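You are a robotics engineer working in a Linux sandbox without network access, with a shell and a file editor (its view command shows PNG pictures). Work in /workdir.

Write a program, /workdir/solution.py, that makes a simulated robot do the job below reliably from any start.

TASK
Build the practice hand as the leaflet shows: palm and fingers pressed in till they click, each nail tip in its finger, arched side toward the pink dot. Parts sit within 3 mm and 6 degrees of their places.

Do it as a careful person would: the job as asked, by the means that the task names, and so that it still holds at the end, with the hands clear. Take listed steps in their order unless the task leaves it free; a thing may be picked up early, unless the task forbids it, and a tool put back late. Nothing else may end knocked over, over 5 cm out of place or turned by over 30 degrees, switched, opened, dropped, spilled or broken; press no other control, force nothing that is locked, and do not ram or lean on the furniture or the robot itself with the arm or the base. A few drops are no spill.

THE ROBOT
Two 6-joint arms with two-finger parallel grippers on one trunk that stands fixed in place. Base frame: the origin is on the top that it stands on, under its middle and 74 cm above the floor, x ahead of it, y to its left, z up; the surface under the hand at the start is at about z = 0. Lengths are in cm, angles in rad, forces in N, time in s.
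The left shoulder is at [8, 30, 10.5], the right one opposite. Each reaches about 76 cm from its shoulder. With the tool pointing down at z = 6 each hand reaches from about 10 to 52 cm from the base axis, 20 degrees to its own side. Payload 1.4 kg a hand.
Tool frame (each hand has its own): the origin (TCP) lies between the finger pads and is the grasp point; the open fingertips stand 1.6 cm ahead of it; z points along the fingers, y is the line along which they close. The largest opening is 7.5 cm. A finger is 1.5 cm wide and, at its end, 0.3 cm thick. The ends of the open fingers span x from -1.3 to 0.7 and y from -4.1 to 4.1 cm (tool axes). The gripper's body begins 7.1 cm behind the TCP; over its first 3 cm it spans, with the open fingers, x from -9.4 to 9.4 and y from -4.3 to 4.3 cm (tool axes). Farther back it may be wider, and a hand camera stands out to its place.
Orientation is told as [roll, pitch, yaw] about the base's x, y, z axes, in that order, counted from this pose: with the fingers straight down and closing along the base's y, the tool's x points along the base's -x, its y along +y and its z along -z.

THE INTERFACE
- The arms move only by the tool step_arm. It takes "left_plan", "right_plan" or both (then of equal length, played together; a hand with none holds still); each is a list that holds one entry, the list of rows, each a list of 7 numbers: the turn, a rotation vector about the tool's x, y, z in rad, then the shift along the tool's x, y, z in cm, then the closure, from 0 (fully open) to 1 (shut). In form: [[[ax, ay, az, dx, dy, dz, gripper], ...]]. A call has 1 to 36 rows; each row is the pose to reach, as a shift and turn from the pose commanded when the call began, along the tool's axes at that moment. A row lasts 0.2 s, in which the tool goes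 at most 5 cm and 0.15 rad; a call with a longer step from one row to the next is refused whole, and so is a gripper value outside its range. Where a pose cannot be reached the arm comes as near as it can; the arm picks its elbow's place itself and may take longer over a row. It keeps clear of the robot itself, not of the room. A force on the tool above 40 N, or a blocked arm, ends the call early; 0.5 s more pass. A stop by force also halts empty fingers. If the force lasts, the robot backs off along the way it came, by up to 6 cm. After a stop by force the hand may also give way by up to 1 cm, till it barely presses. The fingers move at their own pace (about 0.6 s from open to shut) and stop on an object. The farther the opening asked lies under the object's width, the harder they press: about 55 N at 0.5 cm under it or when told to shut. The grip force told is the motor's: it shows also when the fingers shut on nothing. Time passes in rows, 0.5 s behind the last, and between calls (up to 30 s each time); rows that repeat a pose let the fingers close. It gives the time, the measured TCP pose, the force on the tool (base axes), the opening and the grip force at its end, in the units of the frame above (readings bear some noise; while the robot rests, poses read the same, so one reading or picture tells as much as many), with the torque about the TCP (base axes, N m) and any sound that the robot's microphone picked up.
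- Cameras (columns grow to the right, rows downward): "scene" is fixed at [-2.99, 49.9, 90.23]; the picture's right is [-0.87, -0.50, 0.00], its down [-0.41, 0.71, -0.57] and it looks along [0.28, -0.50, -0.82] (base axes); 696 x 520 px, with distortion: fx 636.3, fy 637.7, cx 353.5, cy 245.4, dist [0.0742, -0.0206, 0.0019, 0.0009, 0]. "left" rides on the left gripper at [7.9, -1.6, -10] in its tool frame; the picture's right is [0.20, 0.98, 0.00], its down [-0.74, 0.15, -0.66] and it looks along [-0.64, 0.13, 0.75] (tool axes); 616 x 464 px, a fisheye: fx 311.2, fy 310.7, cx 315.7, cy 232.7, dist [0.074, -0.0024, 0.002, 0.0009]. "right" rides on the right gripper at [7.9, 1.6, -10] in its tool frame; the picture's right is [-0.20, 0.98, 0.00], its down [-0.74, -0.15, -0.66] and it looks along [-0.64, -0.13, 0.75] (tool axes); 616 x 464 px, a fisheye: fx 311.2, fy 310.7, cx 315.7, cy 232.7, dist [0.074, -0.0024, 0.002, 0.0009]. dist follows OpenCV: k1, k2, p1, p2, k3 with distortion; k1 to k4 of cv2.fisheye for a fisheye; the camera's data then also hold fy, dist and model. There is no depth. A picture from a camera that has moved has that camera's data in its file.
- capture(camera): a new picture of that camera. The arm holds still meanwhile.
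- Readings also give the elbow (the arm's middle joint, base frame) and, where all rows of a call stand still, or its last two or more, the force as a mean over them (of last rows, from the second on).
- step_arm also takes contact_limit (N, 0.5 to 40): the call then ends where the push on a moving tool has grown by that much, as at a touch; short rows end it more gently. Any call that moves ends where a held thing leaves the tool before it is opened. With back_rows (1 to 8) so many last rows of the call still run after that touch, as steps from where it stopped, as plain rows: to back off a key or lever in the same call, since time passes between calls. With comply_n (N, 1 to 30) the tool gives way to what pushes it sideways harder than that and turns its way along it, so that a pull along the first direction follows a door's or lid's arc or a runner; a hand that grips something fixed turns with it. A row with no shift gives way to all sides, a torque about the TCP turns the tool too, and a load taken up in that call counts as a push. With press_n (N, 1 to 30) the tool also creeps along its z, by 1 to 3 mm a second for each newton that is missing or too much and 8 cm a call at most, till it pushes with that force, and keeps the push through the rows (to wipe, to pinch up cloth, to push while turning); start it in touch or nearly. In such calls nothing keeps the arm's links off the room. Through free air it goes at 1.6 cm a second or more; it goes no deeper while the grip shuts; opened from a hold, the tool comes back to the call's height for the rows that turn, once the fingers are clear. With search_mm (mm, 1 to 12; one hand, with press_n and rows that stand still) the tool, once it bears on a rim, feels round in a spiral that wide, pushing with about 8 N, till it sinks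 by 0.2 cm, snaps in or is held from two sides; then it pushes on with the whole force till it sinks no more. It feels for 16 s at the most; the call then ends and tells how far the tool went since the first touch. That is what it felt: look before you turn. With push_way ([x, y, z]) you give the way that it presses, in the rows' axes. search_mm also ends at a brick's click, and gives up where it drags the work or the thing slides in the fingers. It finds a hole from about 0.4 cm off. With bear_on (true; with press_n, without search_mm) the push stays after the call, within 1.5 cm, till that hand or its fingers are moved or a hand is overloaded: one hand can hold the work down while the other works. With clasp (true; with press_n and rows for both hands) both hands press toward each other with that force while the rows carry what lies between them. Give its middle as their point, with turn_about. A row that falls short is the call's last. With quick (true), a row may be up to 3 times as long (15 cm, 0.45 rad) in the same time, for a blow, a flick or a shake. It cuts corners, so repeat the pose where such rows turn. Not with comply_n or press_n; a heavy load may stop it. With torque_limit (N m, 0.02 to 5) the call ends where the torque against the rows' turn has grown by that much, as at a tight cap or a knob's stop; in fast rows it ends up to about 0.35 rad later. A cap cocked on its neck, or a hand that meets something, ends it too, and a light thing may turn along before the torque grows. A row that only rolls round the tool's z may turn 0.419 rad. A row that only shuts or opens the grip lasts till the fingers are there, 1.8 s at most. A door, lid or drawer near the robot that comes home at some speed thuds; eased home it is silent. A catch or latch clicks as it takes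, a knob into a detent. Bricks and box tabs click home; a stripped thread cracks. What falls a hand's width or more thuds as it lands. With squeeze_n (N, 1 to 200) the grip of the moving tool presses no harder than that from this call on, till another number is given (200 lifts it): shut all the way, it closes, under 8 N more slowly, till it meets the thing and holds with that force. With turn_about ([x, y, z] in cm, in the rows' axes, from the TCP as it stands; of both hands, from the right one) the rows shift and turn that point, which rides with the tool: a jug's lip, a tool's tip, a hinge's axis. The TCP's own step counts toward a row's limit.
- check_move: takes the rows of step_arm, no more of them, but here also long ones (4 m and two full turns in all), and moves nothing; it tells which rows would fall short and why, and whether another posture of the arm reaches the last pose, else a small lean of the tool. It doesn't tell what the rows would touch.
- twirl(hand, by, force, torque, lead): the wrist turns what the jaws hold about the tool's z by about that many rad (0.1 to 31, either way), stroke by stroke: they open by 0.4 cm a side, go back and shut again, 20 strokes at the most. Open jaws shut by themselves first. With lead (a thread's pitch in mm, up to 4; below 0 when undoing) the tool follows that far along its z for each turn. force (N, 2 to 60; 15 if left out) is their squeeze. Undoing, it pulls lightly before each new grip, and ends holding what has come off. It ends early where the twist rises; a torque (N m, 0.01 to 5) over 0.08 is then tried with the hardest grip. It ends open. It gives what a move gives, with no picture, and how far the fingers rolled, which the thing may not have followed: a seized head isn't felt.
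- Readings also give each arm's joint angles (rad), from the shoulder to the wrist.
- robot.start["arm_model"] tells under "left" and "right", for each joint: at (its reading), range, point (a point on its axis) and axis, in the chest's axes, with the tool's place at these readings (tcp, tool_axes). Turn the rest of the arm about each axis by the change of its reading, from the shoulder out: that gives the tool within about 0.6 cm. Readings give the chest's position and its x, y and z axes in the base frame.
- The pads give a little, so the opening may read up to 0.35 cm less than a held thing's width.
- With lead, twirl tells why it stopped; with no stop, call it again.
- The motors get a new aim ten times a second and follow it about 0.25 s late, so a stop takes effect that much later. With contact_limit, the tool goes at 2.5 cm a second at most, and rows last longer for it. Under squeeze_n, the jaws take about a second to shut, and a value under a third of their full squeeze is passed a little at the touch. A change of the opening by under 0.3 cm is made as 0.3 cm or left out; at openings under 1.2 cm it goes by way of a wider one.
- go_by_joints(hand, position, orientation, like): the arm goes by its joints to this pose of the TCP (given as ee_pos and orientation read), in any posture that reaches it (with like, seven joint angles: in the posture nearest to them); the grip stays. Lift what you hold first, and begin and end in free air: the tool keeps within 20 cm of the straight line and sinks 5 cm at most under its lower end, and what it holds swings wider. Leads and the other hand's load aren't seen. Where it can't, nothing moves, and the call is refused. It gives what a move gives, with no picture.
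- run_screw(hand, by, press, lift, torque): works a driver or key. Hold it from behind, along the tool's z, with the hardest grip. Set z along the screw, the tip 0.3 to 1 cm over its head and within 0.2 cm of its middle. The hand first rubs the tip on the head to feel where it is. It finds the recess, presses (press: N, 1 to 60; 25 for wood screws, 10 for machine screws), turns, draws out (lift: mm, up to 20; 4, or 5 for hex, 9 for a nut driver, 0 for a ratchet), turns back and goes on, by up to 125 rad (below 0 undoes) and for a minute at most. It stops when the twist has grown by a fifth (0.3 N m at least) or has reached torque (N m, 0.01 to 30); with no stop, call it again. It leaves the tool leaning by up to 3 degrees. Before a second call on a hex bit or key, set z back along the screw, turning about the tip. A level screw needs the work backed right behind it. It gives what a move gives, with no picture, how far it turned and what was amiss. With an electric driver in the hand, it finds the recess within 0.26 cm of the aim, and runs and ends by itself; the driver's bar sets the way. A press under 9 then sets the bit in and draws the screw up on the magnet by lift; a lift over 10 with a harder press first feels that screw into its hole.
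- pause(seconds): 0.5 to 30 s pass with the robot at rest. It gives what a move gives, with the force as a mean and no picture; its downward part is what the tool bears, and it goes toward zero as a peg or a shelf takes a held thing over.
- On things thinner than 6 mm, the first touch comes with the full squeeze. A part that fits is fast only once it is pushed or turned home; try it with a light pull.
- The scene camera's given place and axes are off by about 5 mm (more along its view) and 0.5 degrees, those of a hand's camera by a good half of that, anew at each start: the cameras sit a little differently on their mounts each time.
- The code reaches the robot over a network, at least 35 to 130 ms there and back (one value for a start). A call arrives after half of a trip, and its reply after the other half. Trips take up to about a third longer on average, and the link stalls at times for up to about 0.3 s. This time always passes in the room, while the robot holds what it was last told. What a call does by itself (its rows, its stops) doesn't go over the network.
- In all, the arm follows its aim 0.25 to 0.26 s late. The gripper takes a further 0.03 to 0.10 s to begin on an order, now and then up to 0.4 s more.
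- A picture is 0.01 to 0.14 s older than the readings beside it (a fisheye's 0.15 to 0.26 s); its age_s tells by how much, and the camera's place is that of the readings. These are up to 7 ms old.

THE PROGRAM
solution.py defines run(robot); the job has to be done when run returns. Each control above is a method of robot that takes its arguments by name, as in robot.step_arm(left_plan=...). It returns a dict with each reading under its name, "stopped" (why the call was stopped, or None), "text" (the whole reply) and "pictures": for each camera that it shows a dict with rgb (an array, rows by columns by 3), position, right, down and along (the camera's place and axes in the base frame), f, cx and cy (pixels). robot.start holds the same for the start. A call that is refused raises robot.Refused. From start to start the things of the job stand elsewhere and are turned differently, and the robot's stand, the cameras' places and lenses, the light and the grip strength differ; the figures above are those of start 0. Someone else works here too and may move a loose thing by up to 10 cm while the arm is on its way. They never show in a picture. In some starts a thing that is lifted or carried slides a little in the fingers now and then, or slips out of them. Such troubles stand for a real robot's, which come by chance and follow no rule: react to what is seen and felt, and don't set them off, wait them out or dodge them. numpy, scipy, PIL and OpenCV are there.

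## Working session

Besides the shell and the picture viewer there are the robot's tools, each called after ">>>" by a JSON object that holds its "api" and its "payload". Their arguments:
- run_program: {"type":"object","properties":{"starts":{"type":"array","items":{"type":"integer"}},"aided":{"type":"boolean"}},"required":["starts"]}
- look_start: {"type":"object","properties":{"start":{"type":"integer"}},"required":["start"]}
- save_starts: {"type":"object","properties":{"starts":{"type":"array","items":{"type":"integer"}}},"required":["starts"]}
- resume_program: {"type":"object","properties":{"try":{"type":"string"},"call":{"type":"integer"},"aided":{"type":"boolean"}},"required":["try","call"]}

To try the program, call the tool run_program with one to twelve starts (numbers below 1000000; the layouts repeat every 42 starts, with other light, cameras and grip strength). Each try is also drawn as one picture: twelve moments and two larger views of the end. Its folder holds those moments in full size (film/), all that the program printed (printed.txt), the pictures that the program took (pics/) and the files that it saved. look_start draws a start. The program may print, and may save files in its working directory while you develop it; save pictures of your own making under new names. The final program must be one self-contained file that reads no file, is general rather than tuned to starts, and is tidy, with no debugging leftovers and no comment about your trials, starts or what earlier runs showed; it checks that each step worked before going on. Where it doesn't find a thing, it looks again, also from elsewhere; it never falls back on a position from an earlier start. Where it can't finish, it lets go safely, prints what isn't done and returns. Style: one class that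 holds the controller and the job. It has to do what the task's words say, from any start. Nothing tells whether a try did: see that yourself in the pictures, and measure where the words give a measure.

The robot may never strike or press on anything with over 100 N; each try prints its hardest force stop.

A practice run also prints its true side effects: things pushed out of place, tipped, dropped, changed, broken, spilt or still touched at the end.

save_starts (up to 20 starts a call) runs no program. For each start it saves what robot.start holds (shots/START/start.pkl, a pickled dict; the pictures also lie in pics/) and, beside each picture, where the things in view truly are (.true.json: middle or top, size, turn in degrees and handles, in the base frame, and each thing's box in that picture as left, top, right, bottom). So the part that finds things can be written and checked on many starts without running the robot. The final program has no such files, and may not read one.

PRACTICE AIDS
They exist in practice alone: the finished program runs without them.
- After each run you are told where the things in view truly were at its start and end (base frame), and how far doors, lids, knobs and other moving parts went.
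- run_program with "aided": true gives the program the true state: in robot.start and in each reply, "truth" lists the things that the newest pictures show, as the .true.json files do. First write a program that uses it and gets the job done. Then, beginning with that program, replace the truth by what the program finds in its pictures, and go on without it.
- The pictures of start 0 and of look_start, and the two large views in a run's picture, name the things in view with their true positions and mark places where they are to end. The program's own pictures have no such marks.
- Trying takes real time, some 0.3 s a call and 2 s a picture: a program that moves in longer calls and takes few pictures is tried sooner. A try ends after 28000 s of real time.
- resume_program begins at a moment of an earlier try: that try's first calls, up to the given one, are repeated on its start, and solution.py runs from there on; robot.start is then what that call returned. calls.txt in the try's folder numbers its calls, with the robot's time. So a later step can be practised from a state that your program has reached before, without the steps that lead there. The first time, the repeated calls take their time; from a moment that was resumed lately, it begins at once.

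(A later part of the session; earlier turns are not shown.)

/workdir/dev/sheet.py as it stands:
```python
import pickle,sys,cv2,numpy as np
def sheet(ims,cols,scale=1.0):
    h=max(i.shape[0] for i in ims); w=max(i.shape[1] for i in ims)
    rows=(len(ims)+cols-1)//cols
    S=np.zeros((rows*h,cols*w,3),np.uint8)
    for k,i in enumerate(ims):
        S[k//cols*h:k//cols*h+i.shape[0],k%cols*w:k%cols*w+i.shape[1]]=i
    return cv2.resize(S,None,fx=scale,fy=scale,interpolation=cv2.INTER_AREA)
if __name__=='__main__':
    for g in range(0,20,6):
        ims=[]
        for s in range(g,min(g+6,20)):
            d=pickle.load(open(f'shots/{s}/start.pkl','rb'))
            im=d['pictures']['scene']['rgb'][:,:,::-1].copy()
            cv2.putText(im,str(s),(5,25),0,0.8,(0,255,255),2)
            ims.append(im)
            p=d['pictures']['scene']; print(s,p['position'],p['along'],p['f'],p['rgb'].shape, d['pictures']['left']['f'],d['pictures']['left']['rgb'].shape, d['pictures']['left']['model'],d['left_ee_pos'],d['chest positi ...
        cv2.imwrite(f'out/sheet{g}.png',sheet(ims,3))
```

```bash
cd /workdir; cat > dev/truth.py <<'E'
import json,glob
def truth(s):
    out=[]
    for c in ('scene','left','right'):
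        for t in json.load(open(f'/workdir/shots/{s}/pics/000_{c}.true.json'))['things']:
            if not any(o['name']==t['name'] and o['centre']==t['centre'] for o in out): out.append(t)
    return out
if __name__=='__main__':
    names=set()
    T={s:truth(s) for s in list(range(45))+[84,85]}
    for s in T:
        for t in T[s]: names.add(t['name'])
    print(names)
    for n in ['hand stand','palm','thumb','short finger','wrist cuff','wrist piece','finger rack','tip rack','practice hand leaflet']:
        print(n)
        print('; '.join(f"{s}:{t['centre'][0]:.0f},{t['centre'][1]:.0f},y{t['yaw']:.0f},t{t['tilt']}" for s in T for t in T[s] if t['name']==n))
        print(set(tuple(t['size']) for s in T for t in T[s] if t['name']==n))
E
python3 dev/truth.py
```

```text
{'finger rack', 'hand stand', 'purple nail tip', 'wrist piece', 'teal nail tip', 'palm', 'tip rack', 'medium finger', 'short finger', 'long finger', 'thumb', 'yellow nail tip', 'red nail tip', 'practice hand leaflet', 'wrist cuff', 'blue nail tip'}
hand stand
0:36,10,y-90,t0; 1:36,5,y-90,t0; 5:29,1,y-45,t0; 7:36,15,y-90,t0; 10:36,-10,y-90,t0; 12:36,5,y-90,t0; 13:36,25,y-90,t0; 14:26,10,y-90,t0; 15:36,15,y-90,t0; 16:36,15,y-90,t0; 17:36,-5,y-90,t0; 21:36,-5,y-90,t0; 22:31,0,y-90,t0; 23:36,15,y-90,t0; 25:36,5,y-90,t0; 26:36,5,y-90,t0; 27:31,10,y-90,t0; 28:36,-5,y-90,t0; 29:36,5,y-90,t0; 32:31,-5,y-90,t0; 33:36,5,y-90,t0; 34:36,15,y-90,t0; 37:36,5,y-90,t0; 40:36,-5,y-90,t0; 42:36,10,y-90,t0; 43:36,5,y-90,t0; 84:36,10,y-90,t0; 85:36,5,y-90,t0
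{(12.4, 12.4, 7.5)}
palm
0:22,20,y-116,t94; 1:18,-4,y-30,t94; 2:10,16,y-6,t94; 3:45,30,y107,t94; 4:44,24,y-141,t94; 5:15,7,y30,t94; 6:49,30,y114,t94; 7:34,39,y-149,t94; 8:49,20,y39,t94; 9:35,24,y171,t94; 10:55,16,y-37,t94; 11:43,4,y1,t94; 12:21,28,y-179,t94; 13:15,49,y-139,t94; 14:43,8,y62,t94; 15:41,46,y-144,t94; 16:45,30,y-78,t94; 17:53,5,y-77,t94; 18:30,26,y-106,t94; 19:51,3,y-81,t94; 20:13,-16,y-44,t94; 21:57,7,y69,t94; 22:34,16,y134,t94; 23:45,45,y-112,t94; 24:22,6,y0,t94; 25:30,40,y-15,t94; 26:51,12,y32,t94; 27:16,10,y-34,t94; 28:50,1,y-170,t94; 29:32,37,y-119,t94; 30:17,4,y-127,t94; 31:30,22,y177,t94; 32:42,17,y101,t94; 33:24,37,y36,t94; 34:24,32,y-45,t94; 35:42,24,y55,t94; 36:42,24,y-1,t94; 37:52,24,y-104,t94; 38:34,31,y-15,t94; 39:38,22,y-81,t94; 40:24,15,y-115,t94; 41:53,23,y-135,t94; 42:22,20,y-116,t94; 43:18,-4,y-30,t94; 44:10,16,y-6,t94; 84:22,20,y-116,t94; 85:18,-4,y-30,t94
{(11.6, 4.0, 8.0)}
thumb
0:34,-32,y-21,t86; 1:31,27,y23,t86; 2:34,-43,y104,t86; 3:35,24,y-87,t86; 4:24,4,y-119,t86; 5:47,7,y-142,t86; 6:51,-1,y66,t86; 7:16,-7,y-129,t86; 8:49,4,y-98,t86; 9:37,4,y-177,t86; 10:45,-5,y-17,t86; 11:44,-25,y17,t86; 12:24,7,y175,t86; 13:49,20,y-171,t86; 14:13,18,y170,t86; 15:25,-22,y77,t86; 16:24,-16,y97,t86; 17:24,-32,y-77,t86; 18:24,5,y-115,t86; 19:20,-10,y154,t86; 20:38,-45,y83,t86; 22:12,7,y3,t86; 23:32,-23,y-176,t86; 24:35,-18,y14,t86; 25:33,-4,y-103,t86; 26:50,-3,y108,t86; 27:35,-3,y-103,t86; 28:52,-21,y-57,t86; 29:24,3,y18,t86; 30:33,-36,y131,t86; 31:45,2,y156,t86; 32:43,-5,y-25,t86; 34:54,8,y-96,t86; 35:19,-11,y-180,t86; 36:37,-30,y114,t86; 37:25,20,y140,t86; 38:28,-12,y135,t85; 39:53,12,y69,t86; 40:48,-40,y-57,t85; 41:50,-32,y-119,t86; 42:34,-32,y-21,t86; 43:31,27,y23,t86; 44:34,-43,y104,t86; 84:34,-32,y-21,t86; 85:31,27,y23,t86
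{(2.9, 1.8, 6.8)}
short finger
0:22,8,y-76,t90; 1:50,-18,y159,t90; 2:47,3,y84,t90; 3:47,4,y70,t90; 4:50,-14,y128,t90; 5:62,-13,y105,t90; 6:47,10,y-94,t90; 7:44,4,y-111,t90; 8:39,-27,y-55,t90; 9:2,-16,y-107,t90; 10:22,-19,y-98,t90; 11:19,-45,y125,t90; 12:34,-15,y-134,t90; 13:15,5,y-47,t90; 14:30,-34,y-68,t90; 15:20,4,y94,t90; 16:46,-24,y118,t90; 17:46,-46,y68,t90; 18:17,-10,y-28,t90; 19:24,6,y-178,t90; 20:45,-31,y-177,t90; 21:49,-30,y-19,t90; 22:37,-43,y26,t90; 23:35,7,y89,t90; 24:31,-45,y-36,t90; 25:30,-31,y-21,t90; 26:30,-29,y-26,t90; 27:31,-18,y-147,t90; 28:55,-33,y-48,t90; 29:48,-14,y-42,t90; 30:18,-22,y130,t90; 31:12,-13,y-85,t90; 32:19,-1,y139,t90; 33:27,-2,y30,t90; 34:54,-1,y-57,t90; 35:25,0,y120,t90; 36:46,6,y20,t90; 37:49,8,y97,t90; 38:10,-4,y-123,t90; 39:26,3,y-50,t90; 40:34,-15,y31,t90; 41:34,7,y-97,t90; 42:22,8,y-76,t90; 43:50,-18,y159,t90; 44:47,3,y84,t90; 84:22,8,y-76,t90; 85:50,-18,y159,t90
{(1.8, 1.8, 6.8)}
wrist cuff
0:36,35,y-117,t0; 1:47,7,y66,t0; 2:30,12,y-114,t0; 3:22,25,y179,t0; 4:35,41,y-5,t0; 5:4,12,y76,t0; 6:24,-1,y25,t0; 8:30,33,y168,t0; 9:9,-8,y13,t0; 10:24,0,y170,t0; 11:15,-18,y-54,t0; 12:49,11,y153,t0; 13:48,33,y93,t0; 14:30,21,y-2,t0; 15:28,30,y-157,t0; 16:23,21,y14,t0; 17:22,-2,y23,t0; 18:43,8,y86,t0; 19:39,26,y-124,t0; 20:53,9,y-69,t0; 21:28,27,y-57,t0; 22:47,-5,y-109,t0; 23:42,31,y-15,t0; 24:37,8,y-15,t0; 25:16,17,y121,t0; 26:42,25,y111,t0; 27:37,25,y23,t0; 28:35,12,y-140,t0; 29:57,28,y-34,t0; 30:17,-14,y-34,t0; 31:42,13,y74,t0; 32:16,8,y-36,t0; 33:26,24,y170,t0; 34:22,19,y14,t0; 35:52,9,y-23,t0; 36:19,8,y-51,t0; 37:16,-2,y-27,t0; 38:8,13,y118,t0; 39:28,37,y-170,t0; 40:22,1,y-20,t0; 41:31,17,y121,t0; 42:36,35,y-117,t0; 43:47,7,y66,t0; 44:30,12,y-114,t0; 84:36,35,y-117,t0; 85:47,7,y66,t0
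{(6.4, 4.8, 1.0)}
wrist piece
0:54,34,y43,t0; 1:42,29,y21,t0; 2:30,24,y114,t0; 3:48,8,y176,t0; 4:24,16,y47,t0; 5:11,-7,y-6,t0; 6:21,33,y61,t0; 7:16,24,y-80,t0; 8:10,14,y-92,t0; 9:17,12,y130,t0; 10:30,19,y-89,t0; 11:15,-5,y-153,t0; 12:36,19,y90,t0; 13:31,46,y27,t0; 14:35,30,y-130,t0; 15:23,13,y-176,t0; 16:33,35,y-65,t0; 17:25,20,y150,t0; 18:54,5,y-1,t0; 19:21,34,y-98,t0; 20:38,8,y105,t0; 21:39,14,y-149,t0; 22:17,31,y109,t0; 23:25,19,y-26,t0; 24:28,26,y92,t0; 25:45,20,y5,t0; 26:30,-6,y-25,t0; 27:17,28,y66,t0; 28:45,18,y-97,t0; 29:36,19,y-143,t0; 30:29,22,y170,t0; 31:54,14,y-149,t0; 33:44,29,y133,t0; 34:28,52,y-63,t0; 35:26,30,y37,t0; 36:16,17,y109,t0; 37:36,22,y-98,t0; 38:19,24,y149,t0; 39:50,36,y-112,t0; 40:47,22,y126,t0; 41:33,33,y-22,t0; 42:54,34,y43,t0; 43:42,29,y21,t0; 44:30,24,y114,t0; 84:54,34,y43,t0; 85:42,29,y21,t0
{(5.6, 4.0, 3.0)}
finger rack
0:41,-12,y-103,t0; 1:42,-17,y-98,t0; 2:45,-15,y-85,t0; 3:42,-20,y-79,t0; 4:41,-16,y-84,t0; 5:48,-13,y-52,t0; 6:40,-18,y-79,t0; 7:41,-13,y-67,t0; 8:49,-25,y-74,t0; 9:30,-25,y-98,t0; 10:47,-29,y-77,t0; 11:33,-35,y-88,t0; 12:44,-16,y-86,t0; 13:43,1,y-103,t0; 14:36,-16,y-128,t0; 15:41,-10,y-70,t0; 16:43,-4,y-69,t0; 17:46,-25,y-79,t0; 18:41,-31,y-68,t0; 19:40,-20,y-77,t0; 20:37,-28,y-108,t0; 21:38,-28,y-95,t0; 22:32,-28,y-89,t0; 23:39,-10,y-80,t0; 24:46,-30,y-88,t0; 25:40,-23,y-91,t0; 26:44,-19,y-88,t0; 27:40,-17,y-94,t0; 28:41,-33,y-85,t0; 29:38,-19,y-92,t0; 30:43,-24,y-90,t0; 31:36,-14,y-94,t0; 32:36,-24,y-95,t0; 33:45,-21,y-69,t0; 34:41,-5,y-89,t0; 35:42,-28,y-121,t0; 36:36,-18,y-99,t0; 37:40,-21,y-111,t0; 38:31,-23,y-90,t0; 39:37,-18,y-86,t0; 40:43,-28,y-91,t0; 41:39,-26,y-87,t0; 42:41,-12,y-103,t0; 43:42,-17,y-98,t0; 44:45,-15,y-85,t0; 84:41,-12,y-103,t0; 85:42,-17,y-98,t0
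{(21.6, 4.8, 1.8)}
tip rack
1:30,-18,y-85,t0; 2:23,-23,y-92,t0; 3:28,-22,y-113,t0; 4:29,-22,y-98,t0; 5:43,-23,y-19,t0; 6:26,-21,y-84,t0; 7:28,-5,y-87,t0; 8:24,-22,y-72,t0; 9:20,-17,y-89,t0; 10:33,-31,y-81,t0; 11:25,-30,y-95,t0; 12:19,-11,y-55,t0; 13:34,-3,y-99,t0; 16:23,2,y-76,t0; 17:17,-18,y-77,t0; 18:30,-23,y-86,t0; 19:27,-17,y-90,t0; 20:26,-30,y-100,t0; 21:24,-23,y-93,t0; 22:21,-18,y-120,t0; 24:22,-29,y-73,t0; 26:20,-14,y-112,t0; 28:18,-19,y-59,t0; 29:25,-15,y-121,t0; 30:30,-20,y-95,t0; 31:28,-16,y-98,t0; 32:26,-26,y-74,t0; 33:30,-19,y-73,t0; 34:25,-8,y-98,t0; 35:28,-21,y-88,t0; 36:22,-19,y-57,t0; 37:27,-14,y-84,t0; 38:14,-16,y-96,t0; 39:24,-18,y-100,t0; 40:22,-16,y-118,t0; 41:29,-23,y-79,t0; 43:30,-18,y-85,t0; 44:23,-23,y-92,t0; 85:30,-18,y-85,t0
{(17.6, 4.0, 1.3)}
practice hand leaflet
0:62,-7,y-88,t0; 2:60,-31,y-89,t0; 3:60,-27,y-96,t0; 4:66,-28,y-89,t0; 6:61,-28,y-78,t0; 7:68,-17,y-81,t0; 8:67,-30,y-87,t0; 9:52,-31,y-76,t0; 11:61,-30,y-90,t0; 12:61,-29,y-94,t0; 14:61,-8,y-90,t0; 15:63,-20,y-77,t0; 17:69,-27,y-96,t0; 18:61,-36,y-86,t0; 19:61,-29,y-80,t0; 20:62,-32,y-84,t0; 21:66,-26,y-104,t0; 22:60,-33,y-105,t0; 23:64,-9,y-109,t0; 24:64,-36,y-89,t0; 25:64,-26,y-101,t0; 27:63,-23,y-85,t0; 28:71,-25,y-88,t0; 29:67,-27,y-97,t0; 30:61,-24,y-86,t0; 31:54,-31,y-93,t0; 32:59,-31,y-90,t0; 33:67,-11,y-95,t0; 35:66,-22,y-102,t0; 36:63,-19,y-81,t0; 38:55,-29,y-81,t0; 39:63,-19,y-105,t0; 40:65,-34,y-88,t0; 41:70,-21,y-94,t0; 42:62,-7,y-88,t0; 44:60,-31,y-89,t0; 84:62,-7,y-88,t0
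{(42.0, 19.3, 26.5)}
```

```bash
cd /workdir; python3 -c "
import pickle,cv2
d=pickle.load(open('shots/13/start.pkl','rb'))
im=d['pictures']['scene']['rgb'][:,:,::-1]
cv2.imwrite('out/a.png',cv2.resize(im[0:190,390:696],None,fx=5,fy=5,interpolation=cv2.INTER_CUBIC))
"
```

```text
(no output)
```

View /workdir/out/a.png

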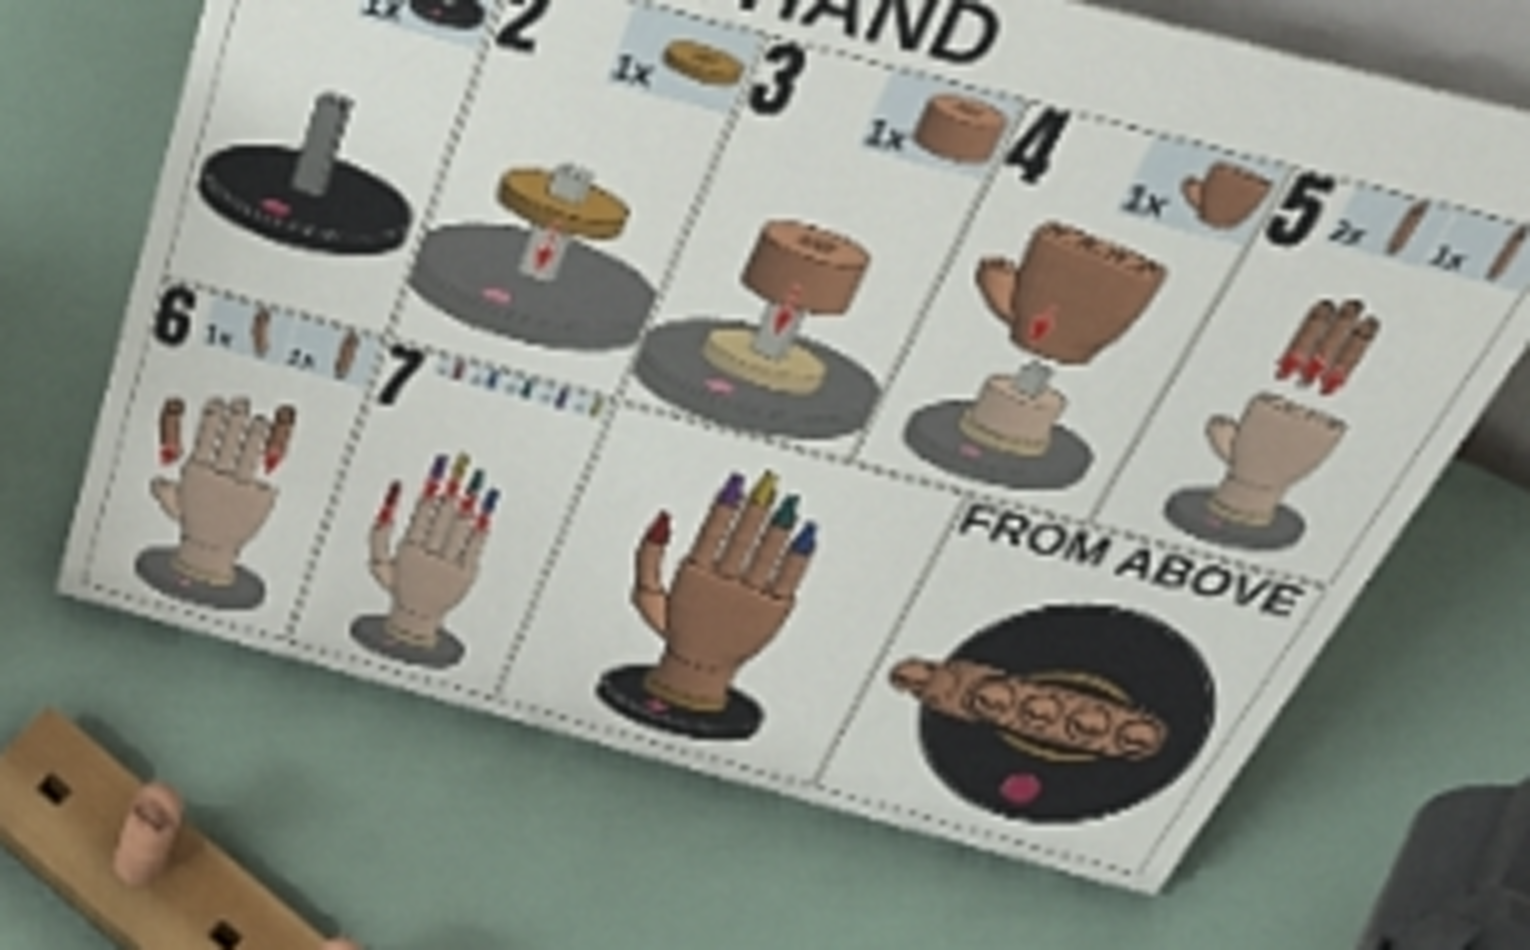

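```bash
cd /workdir; cat > solution.py <<'E'
import os, sys, time, json
import numpy as np
def show(tag, r):
    print('==',tag)
    for k,v in r.items():
        if k=='pictures': print('  pictures',{c:list(p.keys()) for c,p in v.items()})
        elif k in('arm_model',): pass
        elif k=='truth': print('  truth',json.dumps(v)[:1500])
        else: print('  ',k,repr(v))
def run(robot):
    print(os.getcwd(), sys.version, os.path.exists('/workdir/dev/truth.py'), os.cpu_count())
    print([a for a in dir(robot) if not a.startswith('_')])
    show('start',robot.start)
    t=time.time(); r=robot.step_arm(left_plan=[[[0,0,0,0,0,-2,0],[0,0,0,0,0,-4,0]]]); print(time.time()-t); show('step',r)
    t=time.time(); r=robot.capture(camera='left'); print(time.time()-t); show('cap',r)
    t=time.time(); r=robot.check_move(left_plan=[[[0,0,0,0,0,-2,0],[0,0,0,0,0,-14,0]]]); print(time.time()-t); show('check',r)
    t=time.time(); r=robot.go_by_joints(hand='left',position=[30,25,25],orientation=[0,-0.8,-0.3]); print(time.time()-t); show('go',r)
    t=time.time(); r=robot.pause(seconds=2); print(time.time()-t); show('pause',r)
E
cat > dev/leaf.py <<'E'
import pickle,cv2,numpy as np,json
from truth import truth
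from sheet import sheet
ims=[]
for s in range(42):
    d=pickle.load(open(f'/workdir/shots/{s}/start.pkl','rb'))
    p=d['pictures']['right']
    im=p['rgb'][::-1,::-1,::-1]
    L=[t for t in truth(s) if 'leaflet' in t['name']]
    p=d['pictures']['scene']
    L=[t for t in json.load(open(f'/workdir/shots/{s}/pics/000_scene.true.json'))['things'] if 'leaflet' in t['name']]
    if not L: continue
    b=np.clip(L[0]['box'],0,[696,520,696,520])
    c=p['rgb'][b[1]:b[3],b[0]:b[2],::-1]
    c=cv2.resize(c,(400,330),interpolation=cv2.INTER_CUBIC); cv2.putText(c,str(s),(5,25),0,0.8,(0,255,255),2)
    ims.append(c)
cv2.imwrite('/workdir/out/a.png',sheet(ims,5))
E
cd dev; python3 leaf.py
```

```text
(no output)
```

>>> {"api": "run_program", "payload": {"starts": [0], "aided": true}}

```text
start 0: the program ran to its end; ended at 5 s after 5 calls; force stops 0; side effects: none; picture: runs/005_start0/film.png
truly, at the start (base frame, cm): wrist cuff middle [35.6, 35.4, 0.5], turned -117.0 degrees; wrist piece middle [53.6, 34.1, 1.5], turned 43.0 degrees; yellow nail tip middle [18.4, -3.9, 2.2], turned -92.0 degrees; purple nail tip middle [17.8, -17.5, 2.2], turned -92.0 degrees; teal nail tip middle [18.2, -7.3, 2.2], turned -92.0 degrees; blue nail tip middle [17.9, -14.1, 2.2], turned -92.0 degrees; red nail tip middle [18.1, -10.7, 2.2], turned -92.0 degrees; palm middle [21.9, 19.9, 1.7], turned -116.0 degrees; long finger middle [38.9, -19.7, 5.3], turned -103.0 degrees; medium finger middle [41.7, -7.5, 4.8], turned -103.0 degrees; medium finger middle [39.9, -15.7, 4.8], turned -103.0 degrees; short finger middle [21.5, 8.3, 0.9], turned -76.0 degrees; thumb middle [34.0, -32.4, 0.9], turned -21.0 degrees; finger rack middle [40.8, -11.6, 0.9],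 turned -103.0 degrees; hand stand middle [36.0, 10.0, 3.8], turned -90.0 degrees; practice hand leaflet middle [61.5, -7.4, 13.3], turned -88.0 degrees
truly, at the end (base frame, cm): wrist cuff middle [35.6, 35.4, 0.5], turned -117.0 degrees; wrist piece middle [53.6, 34.1, 1.5], turned 43.0 degrees; yellow nail tip middle [18.4, -3.9, 2.2], turned -92.0 degrees; purple nail tip middle [17.8, -17.5, 2.2], turned -92.0 degrees; teal nail tip middle [18.2, -7.3, 2.2], turned -92.0 degrees; blue nail tip middle [17.9, -14.1, 2.2], turned -92.0 degrees; red nail tip middle [18.1, -10.7, 2.2], turned -92.0 degrees; palm middle [21.9, 19.9, 1.7], turned -116.0 degrees; long finger middle [38.9, -19.7, 5.3], turned -103.0 degrees; medium finger middle [41.7, -7.5, 4.8], turned -103.0 degrees; medium finger middle [39.9, -15.7, 4.8], turned -103.0 degrees; thumb middle [34.0, -32.4, 0.9], turned -21.0 degrees; finger rack middle [40.8, -11.6, 0.9], turned -103.0 degrees; hand stand middle [36.0, 10.0, 3.8], turned -90.0 degrees; practice hand leaflet middle [61.5, -7.4, 13.3], turned -88.0 degrees; tip rack middle [18.1, -10.7, 0.7], turned -92.0 degrees
22, 1.562, 0.016]\nright_elbow: [19.51, -29.79, 34.3]\nchest position: [-0.0, -0.01, 10.49]\nchest axes: [[1.0, 0.0, 0.0], [0.0, 1.0, 0.0], [0.0, 0.0, 1.0]]'
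   time 5.1
   left_ee_pos [29.81, 25.27, 25.2]
   left_orientation [0.002, -0.798, -0.286]
   left_wrist_force [0.5, -0.1, 2.3]
   left_mean force [0.31, 0.88, 2.37]
   left_ft_torque [0.04, 0.11, 0.06]
   left_grip_width 7.5
   left_gripper_force 0.0
   left_joint angles [0.147, -0.553, 0.0, 1.859, 1.042, 1.471, -0.098]
   left_elbow [-5.7, 31.71, 32.99]
   right_ee_pos [39.83, -29.42, 12.17]
   right_orientation [0.007, 0.017, -0.004]
   right_wrist_force [0.1, 0.3, 0.0]
   right_mean force [0.1, -0.01, 0.04]
   right_ft_torque [-0.01, 0.03, 0.02]
   right_grip_width 7.5
   right_gripper_force 0.0
   right_joint angles [0.012, 0.45, 0.0, 1.286, 1.422, 1.562, 0.016]
   right_elbow [19.51, -29.79, 34.3]
   chest position [-0.0, -0.01, 10.49]
   chest axes [[1.0, 0.0, 0.0], [0.0, 1.0, 0.0], [0.0, 0.0, 1.0]]
  truth [{"name": "wrist cuff", "centre": [35.6, 35.4, 0.5], "size": [6.4, 4.8, 1.0], "yaw": -117.0, "tilt": 0, "foot_top_z": [0.0, 1.0]}, {"name": "wrist piece", "centre": [53.6, 34.1, 1.5], "size": [5.6, 4.0, 3.0], "yaw": 43.0, "tilt": 0, "foot_top_z": [0.0, 3.0]}, {"name": "yellow nail tip", "centre": [18.4, -3.9, 2.2], "size": [1.2, 0.3, 3.5], "yaw": -92.0, "tilt": 0, "foot_top_z": [0.4, 3.9]}, {"name": "purple nail tip", "centre": [17.8, -17.5, 2.2], "size": [1.2, 0.3, 3.5], "yaw": -92.0, "tilt": 0, "foot_top_z": [0.4, 3.9]}, {"name": "teal nail tip", "centre": [18.2, -7.3, 2.2], "size": [1.2, 0.3, 3.5], "yaw": -92.0, "tilt": 0, "foot_top_z": [0.4, 3.9]}, {"name": "blue nail tip", "centre": [17.9, -14.1, 2.2], "size": [1.2, 0.3, 3.5], "yaw": -92.0, "tilt": 0, "foot_top_z": [0.4, 3.9]}, {"name": "red nail tip", "centre": [18.1, -10.7, 2.2], "size": [1.2, 0.3, 3.5], "yaw": -92.0, "tilt": 0, "foot_top_z": [0.4, 3.9]}, {"name": "palm", "centre": [21.9, 19.9, 1.7], "size":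 [11.6, 4.0, 8.0], "yaw": -116.0, "tilt": 94, "foot_top_z": [-0.6, 4.0]}, {"name": "long finger", "centre": [38.9, -19.7, 5.3], "size": [1.8, 1.8, 9.4], "yaw": -103.0, "tilt": 0, "foot_top_z": [0.6, 10.0]}, {"name": "medium finger", "centre": [41.7, -7.5, 4.8], "size": [1.8, 1.8, 8.3], "yaw": -103.0, "tilt": 0, "foot_top_z": [0.6, 8.9]}, {"name": "medium finger", "centre": [39.9, -15.7, 4.8], "size": [1.8, 1.8, 8.3], "yaw": -103.0, "tilt": 0, "foot_top_z": [0.6, 8.9]}, {"name": "short finger", "centre": [21.5, 8.3, 
  pictures {}
```

```bash
cd /workdir; ls -R runs/005_start0 | head -40; cat runs/005_start0/calls.txt | cut -c1-250; grep -v -E "^ +(right_|chest|truth)" runs/005_start0/printed.txt | cut -c1-260 | grep -v -E "elbow|torque|gripper_force"
```

```text
runs/005_start0:
calls.txt
film
film.png
pics
printed.txt
solution.py

runs/005_start0/film:
00_0s.png
01_0s.png
02_0s.png
03_5s.png
04_5s.png
05_5s.png
06_5s.png
07_5s.png
08_5s.png
09_5s.png
10_5s.png
11_5s.png

runs/005_start0/pics:
000_left.json
000_left.png
000_right.json
000_right.png
000_scene.json
000_scene.png
002_left.json
002_left.png
1 1.0 s step_arm
2 1.0 s capture
3 1.1 s check_move
4 2.5 s go_by_joints
5 5.1 s pause
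/workdir/runs/005_start0 3.13.15 (main, Aug  5 2026, 12:25:43) [GCC 15.3.0] True 2
['Refused', 'start']
== start
   stopped None
   time 0.0
   left_ee_pos [39.78, 29.49, 11.46]
   left_orientation [-0.012, 0.012, 0.005]
   left_wrist_force [-0.6, -0.5, -0.3]
   left_grip_width 7.5
   left_joint angles [0.007, 0.442, 0.0, 1.328, 1.386, 1.559, 0.012]
  pictures {'scene': ['position', 'right', 'down', 'along', 'f', 'cx', 'cy', 'fy', 'dist', 'model', 'age_s', 'rgb'], 'right': ['position', 'right', 'down', 'along', 'f', 'cx', 'cy', 'fy', 'dist', 'model', 'age_s', 'rgb'], 'left': ['position', 'right', 'down', 
0.5243065357208252
== step
   stopped None
   time 1.0
   left_ee_pos [39.87, 29.52, 15.07]
   left_orientation [-0.013, -0.009, 0.005]
   left_wrist_force [-6.5, -0.4, -3.4]
   left_grip_width 7.5
   left_joint angles [0.007, 0.442, 0.0, 1.178, 1.513, 1.559, 0.012]
   left hand out of reach, approached as far as the arm can 'row 2 (row 2: joint 4 at its end (1 is at the shoulder); short by 0.5 cm and 0.0 rad)'
   left joints allow a turn about the tool's z of [2.094, -2.094]
  pictures {}
0.8964996337890625
== cap
   stopped None
   text 'taken'
   taken ''
  pictures {'left': ['position', 'right', 'down', 'along', 'f', 'cx', 'cy', 'fy', 'dist', 'model', 'age_s', 'rgb']}
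0.11006450653076172
== check
   stopped None
   text 'left hand would fall short: row 1, 2 (row 1: joint 4 at its end (1 is at the shoulder); short by 1.9 cm and 0.0 rad; no clear posture reaches the last pose from here; it does with the tool turned by [0.0, -0.524, 0.0] rad about the base axes)'
   left hand would fall short 'row 1, 2 (row 1: joint 4 at its end (1 is at the shoulder); short by 1.9 cm and 0.0 rad; no clear posture reaches the last pose from here; it does with the tool turned by [0.0, -0.524, 0.0] rad about the base axes)'
  pictures {}
0.7934341430664062
== go
   stopped None
   time 2.5
   left_ee_pos [29.44, 25.39, 24.96]
   left_orientation [-0.003, -0.778, -0.276]
   left_wrist_force [-0.6, -0.1, 2.4]
   left_grip_width 7.5
   left_joint angles [0.145, -0.553, 0.0, 1.859, 1.061, 1.477, -0.093]
  pictures {}
1.1394660472869873
== pause
   stopped None
   time 5.1
   left_ee_pos [29.81, 25.27, 25.2]
   left_orientation [0.002, -0.798, -0.286]
   left_wrist_force [0.5, -0.1, 2.3]
   left_mean force [0.31, 0.88, 2.37]
   left_grip_width 7.5
   left_joint angles [0.147, -0.553, 0.0, 1.859, 1.042, 1.471, -0.098]
  pictures {}
```

View /workdir/out/a.png

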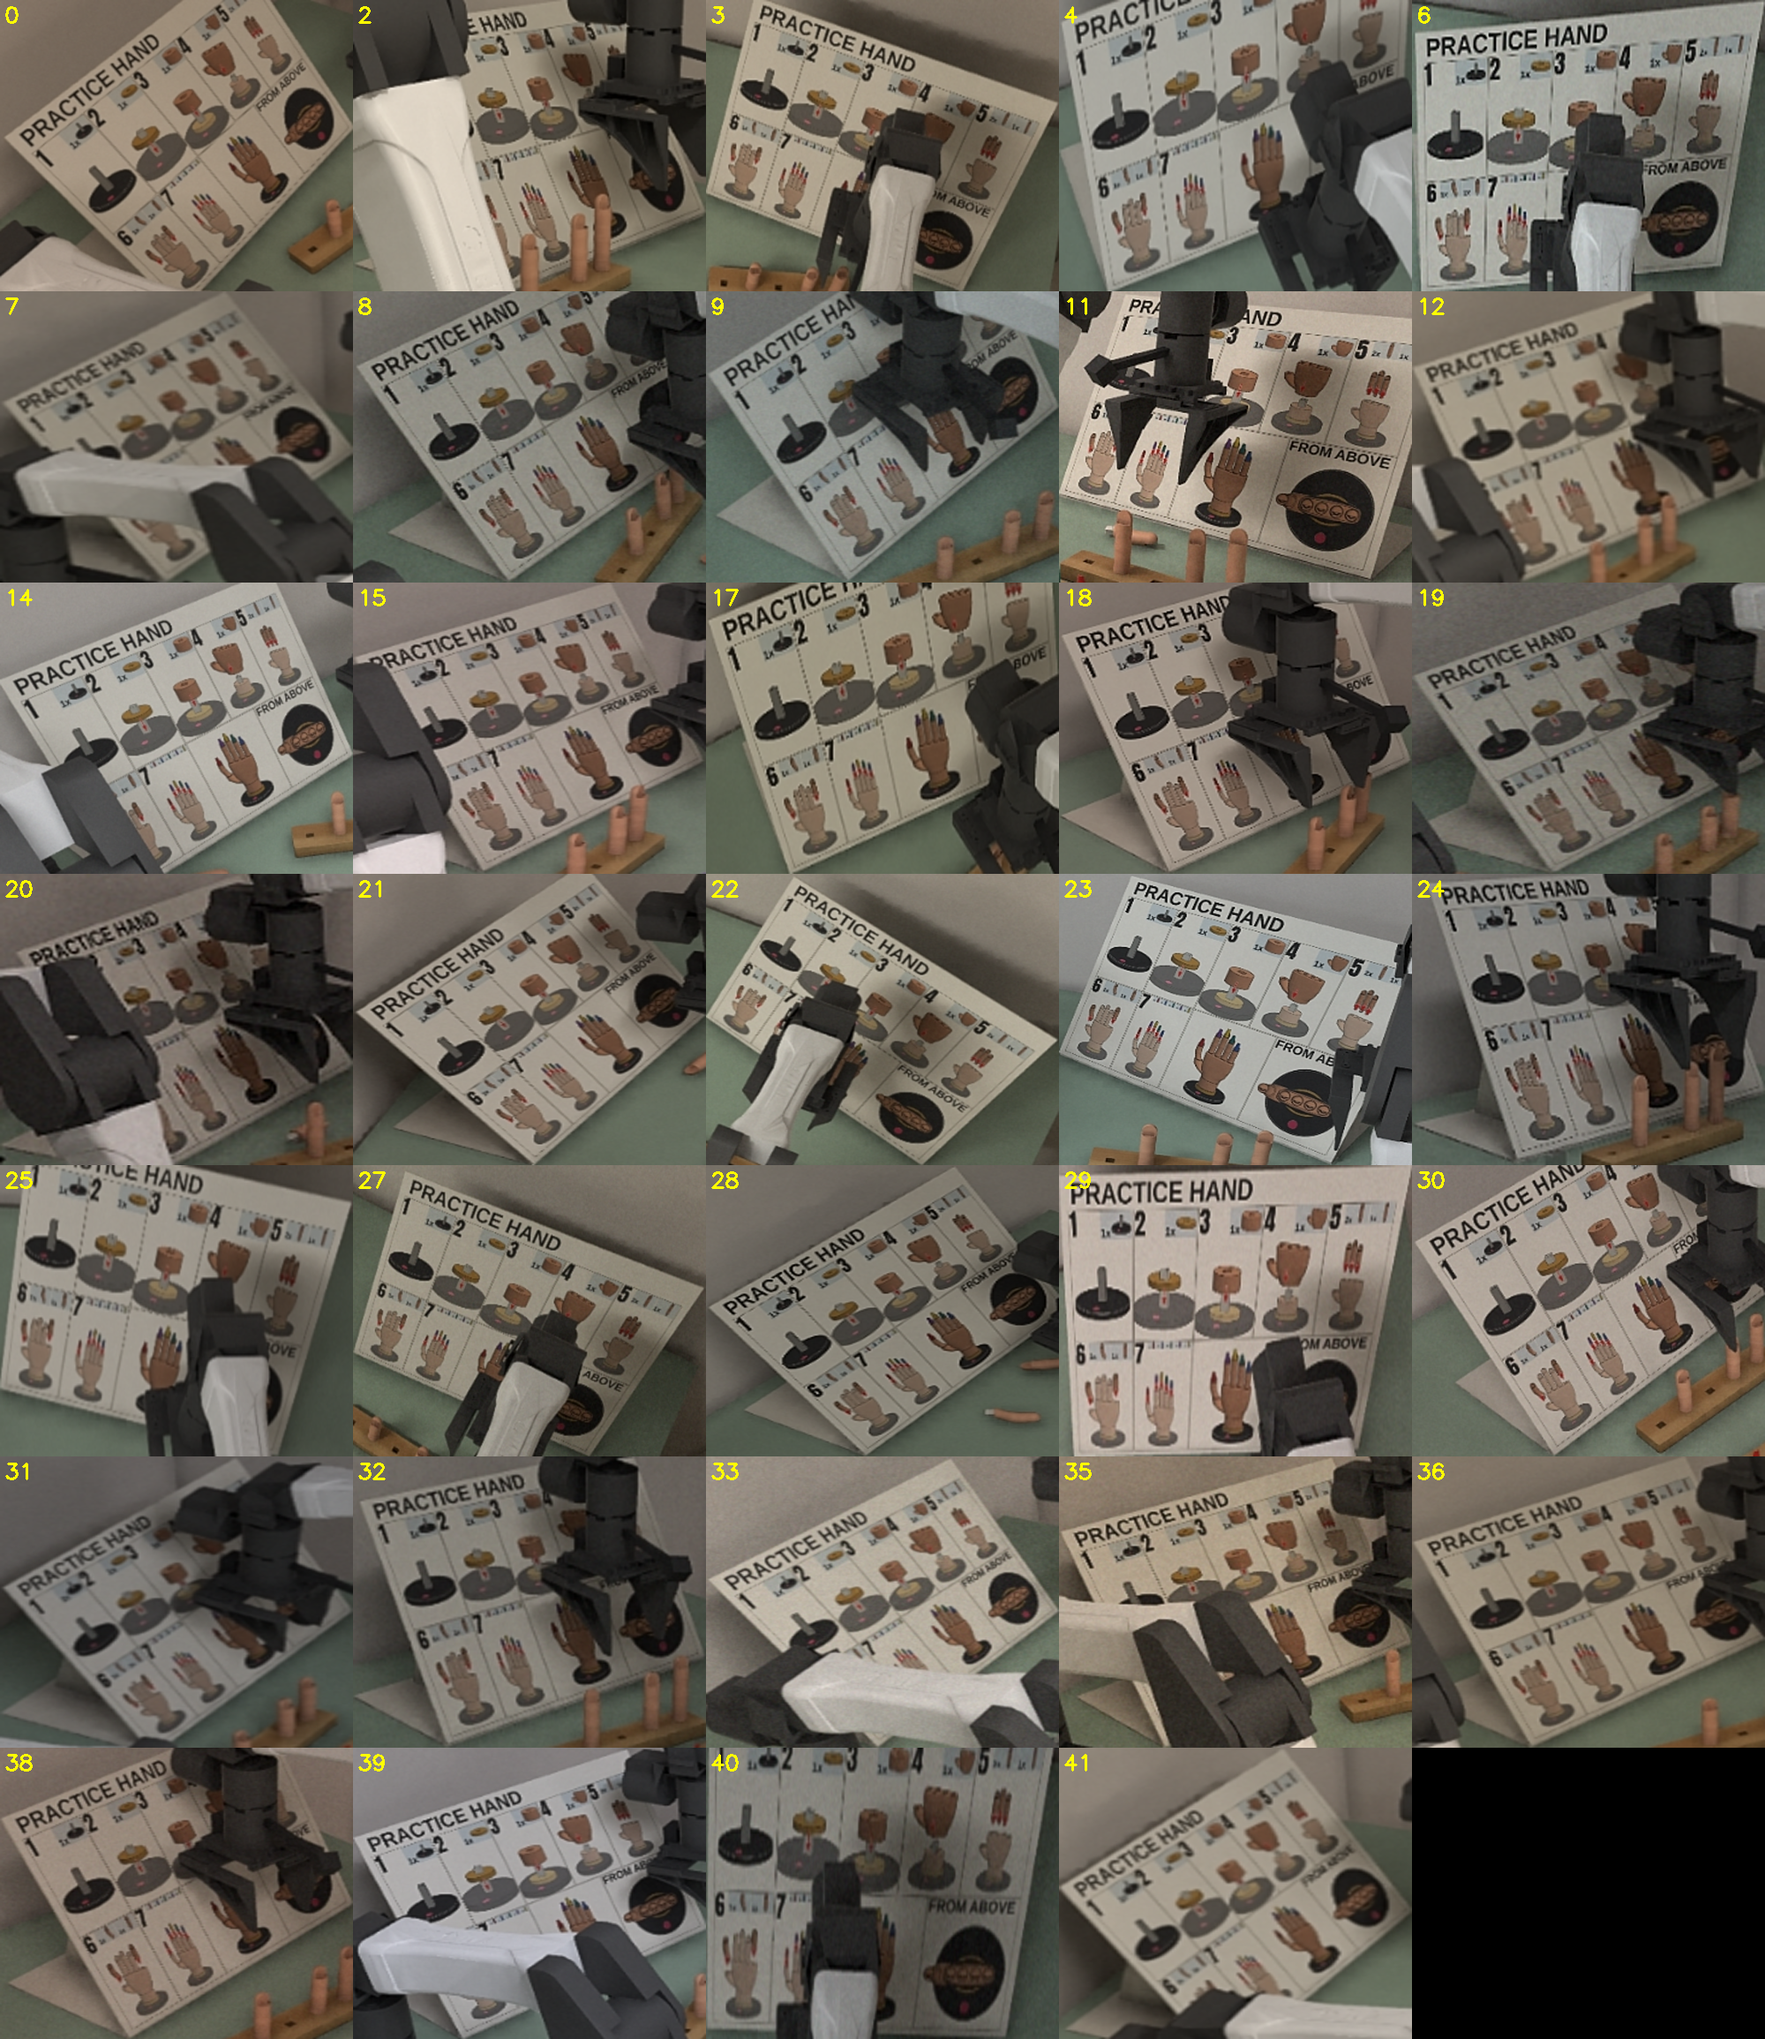

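View /workdir/runs/005_start0/film.png

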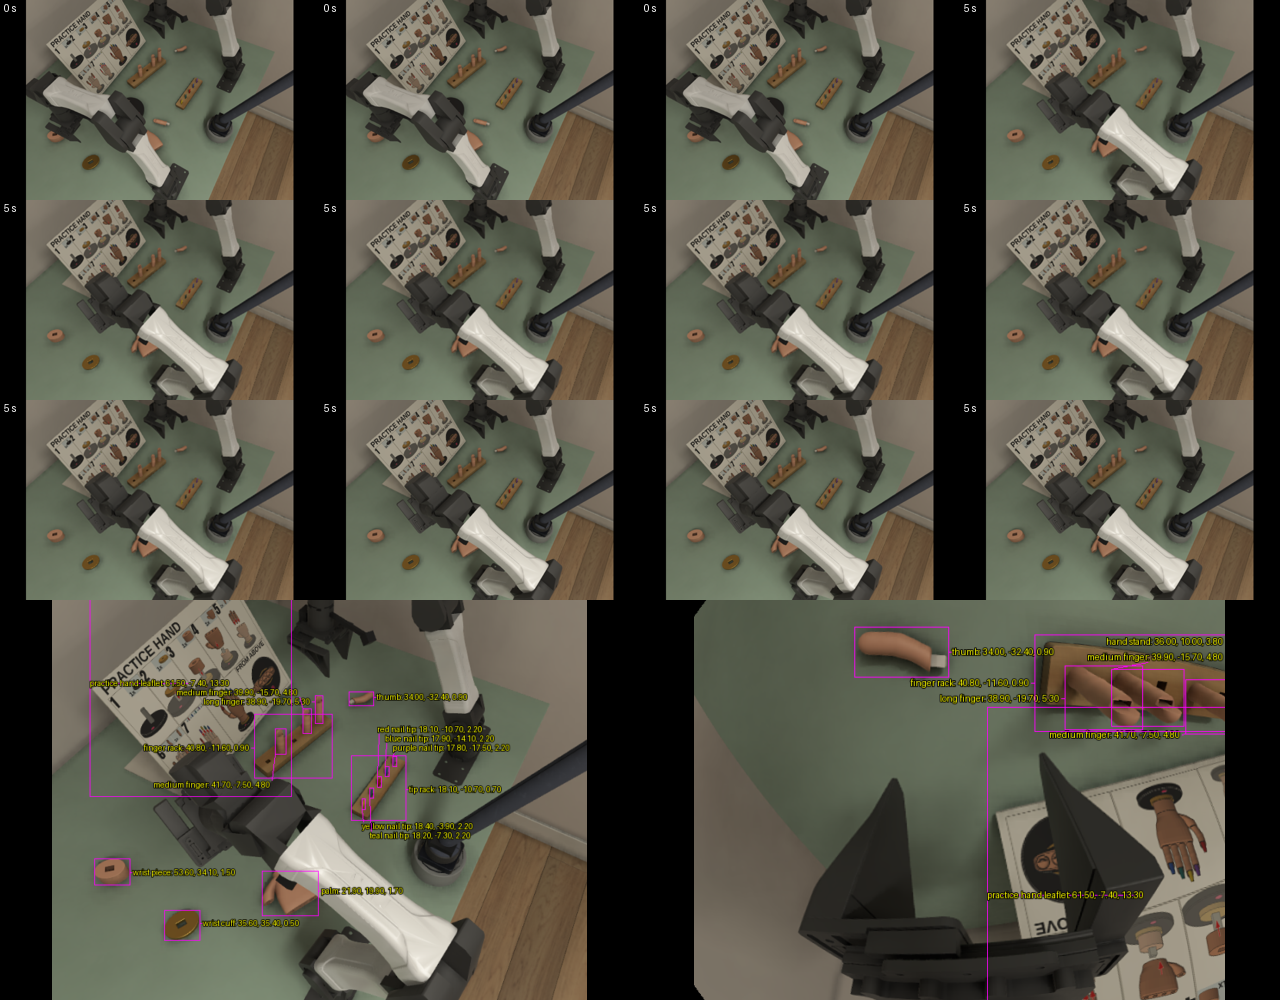

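```bash
cd /workdir
cat > dev/k0.py <<'E'
import pickle,numpy as np
from scipy.spatial.transform import Rotation as Ro
np.set_printoptions(precision=3,suppress=True)
acc={}
for s in range(30):
  d=pickle.load(open(f'/workdir/shots/{s}/start.pkl','rb'))
  for h,sg in(('left',1),('right',-1)):
    m=d['arm_model'][h]; P=np.array(m['point']);A=np.array(m['axis']);at=m['at']
    tcp=np.array(m['tcp']);T=np.array(m['tool_axes']).T
    want=[0,0,0,np.pi/2,0,np.pi/2,0]
    for j in range(7):
        if j==2: continue
        R=Ro.from_rotvec(A[j]/np.linalg.norm(A[j])*(want[j]-at[j])).as_matrix()
        for k in range(j+1,7): P[k]=P[j]+R@(P[k]-P[j]);A[k]=R@A[k]
        tcp=P[j]+R@(tcp-P[j]);T=R@T
    acc.setdefault(h,[]).append(np.vstack([P,A,tcp,T.T]))
    p=d['pictures'][h]
    R=Ro.from_euler('xyz',d[h+'_orientation']).as_matrix()@np.diag([-1,1,-1])
    if s<3: print(h,R.T@(p['position']-d[h+'_ee_pos']),(R.T@np.array([p['right'],p['down'],p['along']]).T).T.ravel(), p['cx'],p['cy'],p['dist'])
for h in acc: print(h);print(np.hstack([np.mean(acc[h],0),np.std(acc[h],0)]))
E
python3 dev/k0.py
```

```text
left [  7.799  -1.682 -10.048] [ 0.203  0.979  0.    -0.739  0.153 -0.656 -0.643  0.133  0.755] 315.7 232.7 [ 0.074 -0.002  0.002  0.001]
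right [ 7.787  1.58  -9.988] [-0.203  0.979  0.001 -0.739 -0.153 -0.656 -0.642 -0.134  0.755] 315.7 232.7 [ 0.074 -0.002  0.002  0.001]
left [ 7.926 -1.747 -9.995] [ 0.203  0.979 -0.    -0.738  0.153 -0.657 -0.644  0.134  0.754] 315.7 232.7 [ 0.074 -0.002  0.002  0.001]
right [ 8.032  1.573 -9.875] [-0.204  0.979 -0.001 -0.738 -0.154 -0.658 -0.644 -0.134  0.753] 315.7 232.7 [ 0.074 -0.002  0.002  0.001]
left [  7.859  -1.582 -10.058] [ 0.202  0.979 -0.    -0.738  0.152 -0.658 -0.644  0.133  0.754] 315.7 232.7 [ 0.074 -0.002  0.002  0.001]
right [ 7.879  1.711 -9.976] [-0.204  0.979 -0.001 -0.737 -0.154 -0.658 -0.644 -0.133  0.753] 315.7 232.7 [ 0.074 -0.002  0.002  0.001]
left
[[ 6.    30.    -4.09   0.     0.     0.   ]
 [ 8.    29.999 -0.     0.     0.002  0.   ]
 [ 8.    29.999 -0.     0.     0.002  0.   ]
 [ 7.998 29.999 26.402  0.003  0.003  0.003]
 [32.499 29.998 32.403  0.003  0.004  0.003]
 [39.899 30.001 36.353  0.003  0.003  0.005]
 [43.428 30.    32.403  0.003  0.003  0.006]
 [ 0.     0.    -1.     0.     0.     0.   ]
 [-0.     1.     0.     0.     0.     0.   ]
 [ 0.     0.     0.     0.     0.     0.   ]
 [-0.     1.    -0.     0.     0.     0.   ]
 [-0.     1.    -0.     0.     0.     0.   ]
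 [-0.    -0.     1.     0.     0.     0.   ]
 [-1.    -0.    -0.     0.     0.     0.   ]
 [56.529 30.    28.003  0.003  0.003  0.007]
 [ 0.    -0.    -1.     0.     0.     0.   ]
 [-0.     1.    -0.     0.     0.     0.   ]
 [ 1.     0.     0.     0.     0.     0.   ]]
right
[[  6.    -30.     -4.09    0.      0.      0.   ]
 [  8.    -29.997  -0.      0.      0.002   0.   ]
 [  8.    -29.997  -0.      0.      0.002   0.   ]
 [  7.999 -29.997  26.403   0.003   0.003   0.002]
 [ 32.499 -29.997  32.403   0.003   0.003   0.003]
 [ 39.899 -30.     36.353   0.005   0.003   0.004]
 [ 43.429 -30.     32.404   0.006   0.004   0.004]
 [  0.      0.      1.      0.      0.      0.   ]
 [ -0.      1.      0.      0.      0.      0.   ]
 [  0.      0.      0.      0.      0.      0.   ]
 [ -0.      1.     -0.      0.      0.      0.   ]
 [ -0.      1.     -0.      0.      0.      0.   ]
 [  0.     -0.     -1.      0.      0.      0.   ]
 [  1.     -0.     -0.      0.      0.      0.   ]
 [ 56.529 -29.999  28.004   0.005   0.003   0.005]
 [  0.     -0.     -1.      0.      0.      0.   ]
 [  0.      1.     -0.      0.      0.      0.   ]
 [  1.     -0.     -0.      0.      0.      0.   ]]
```

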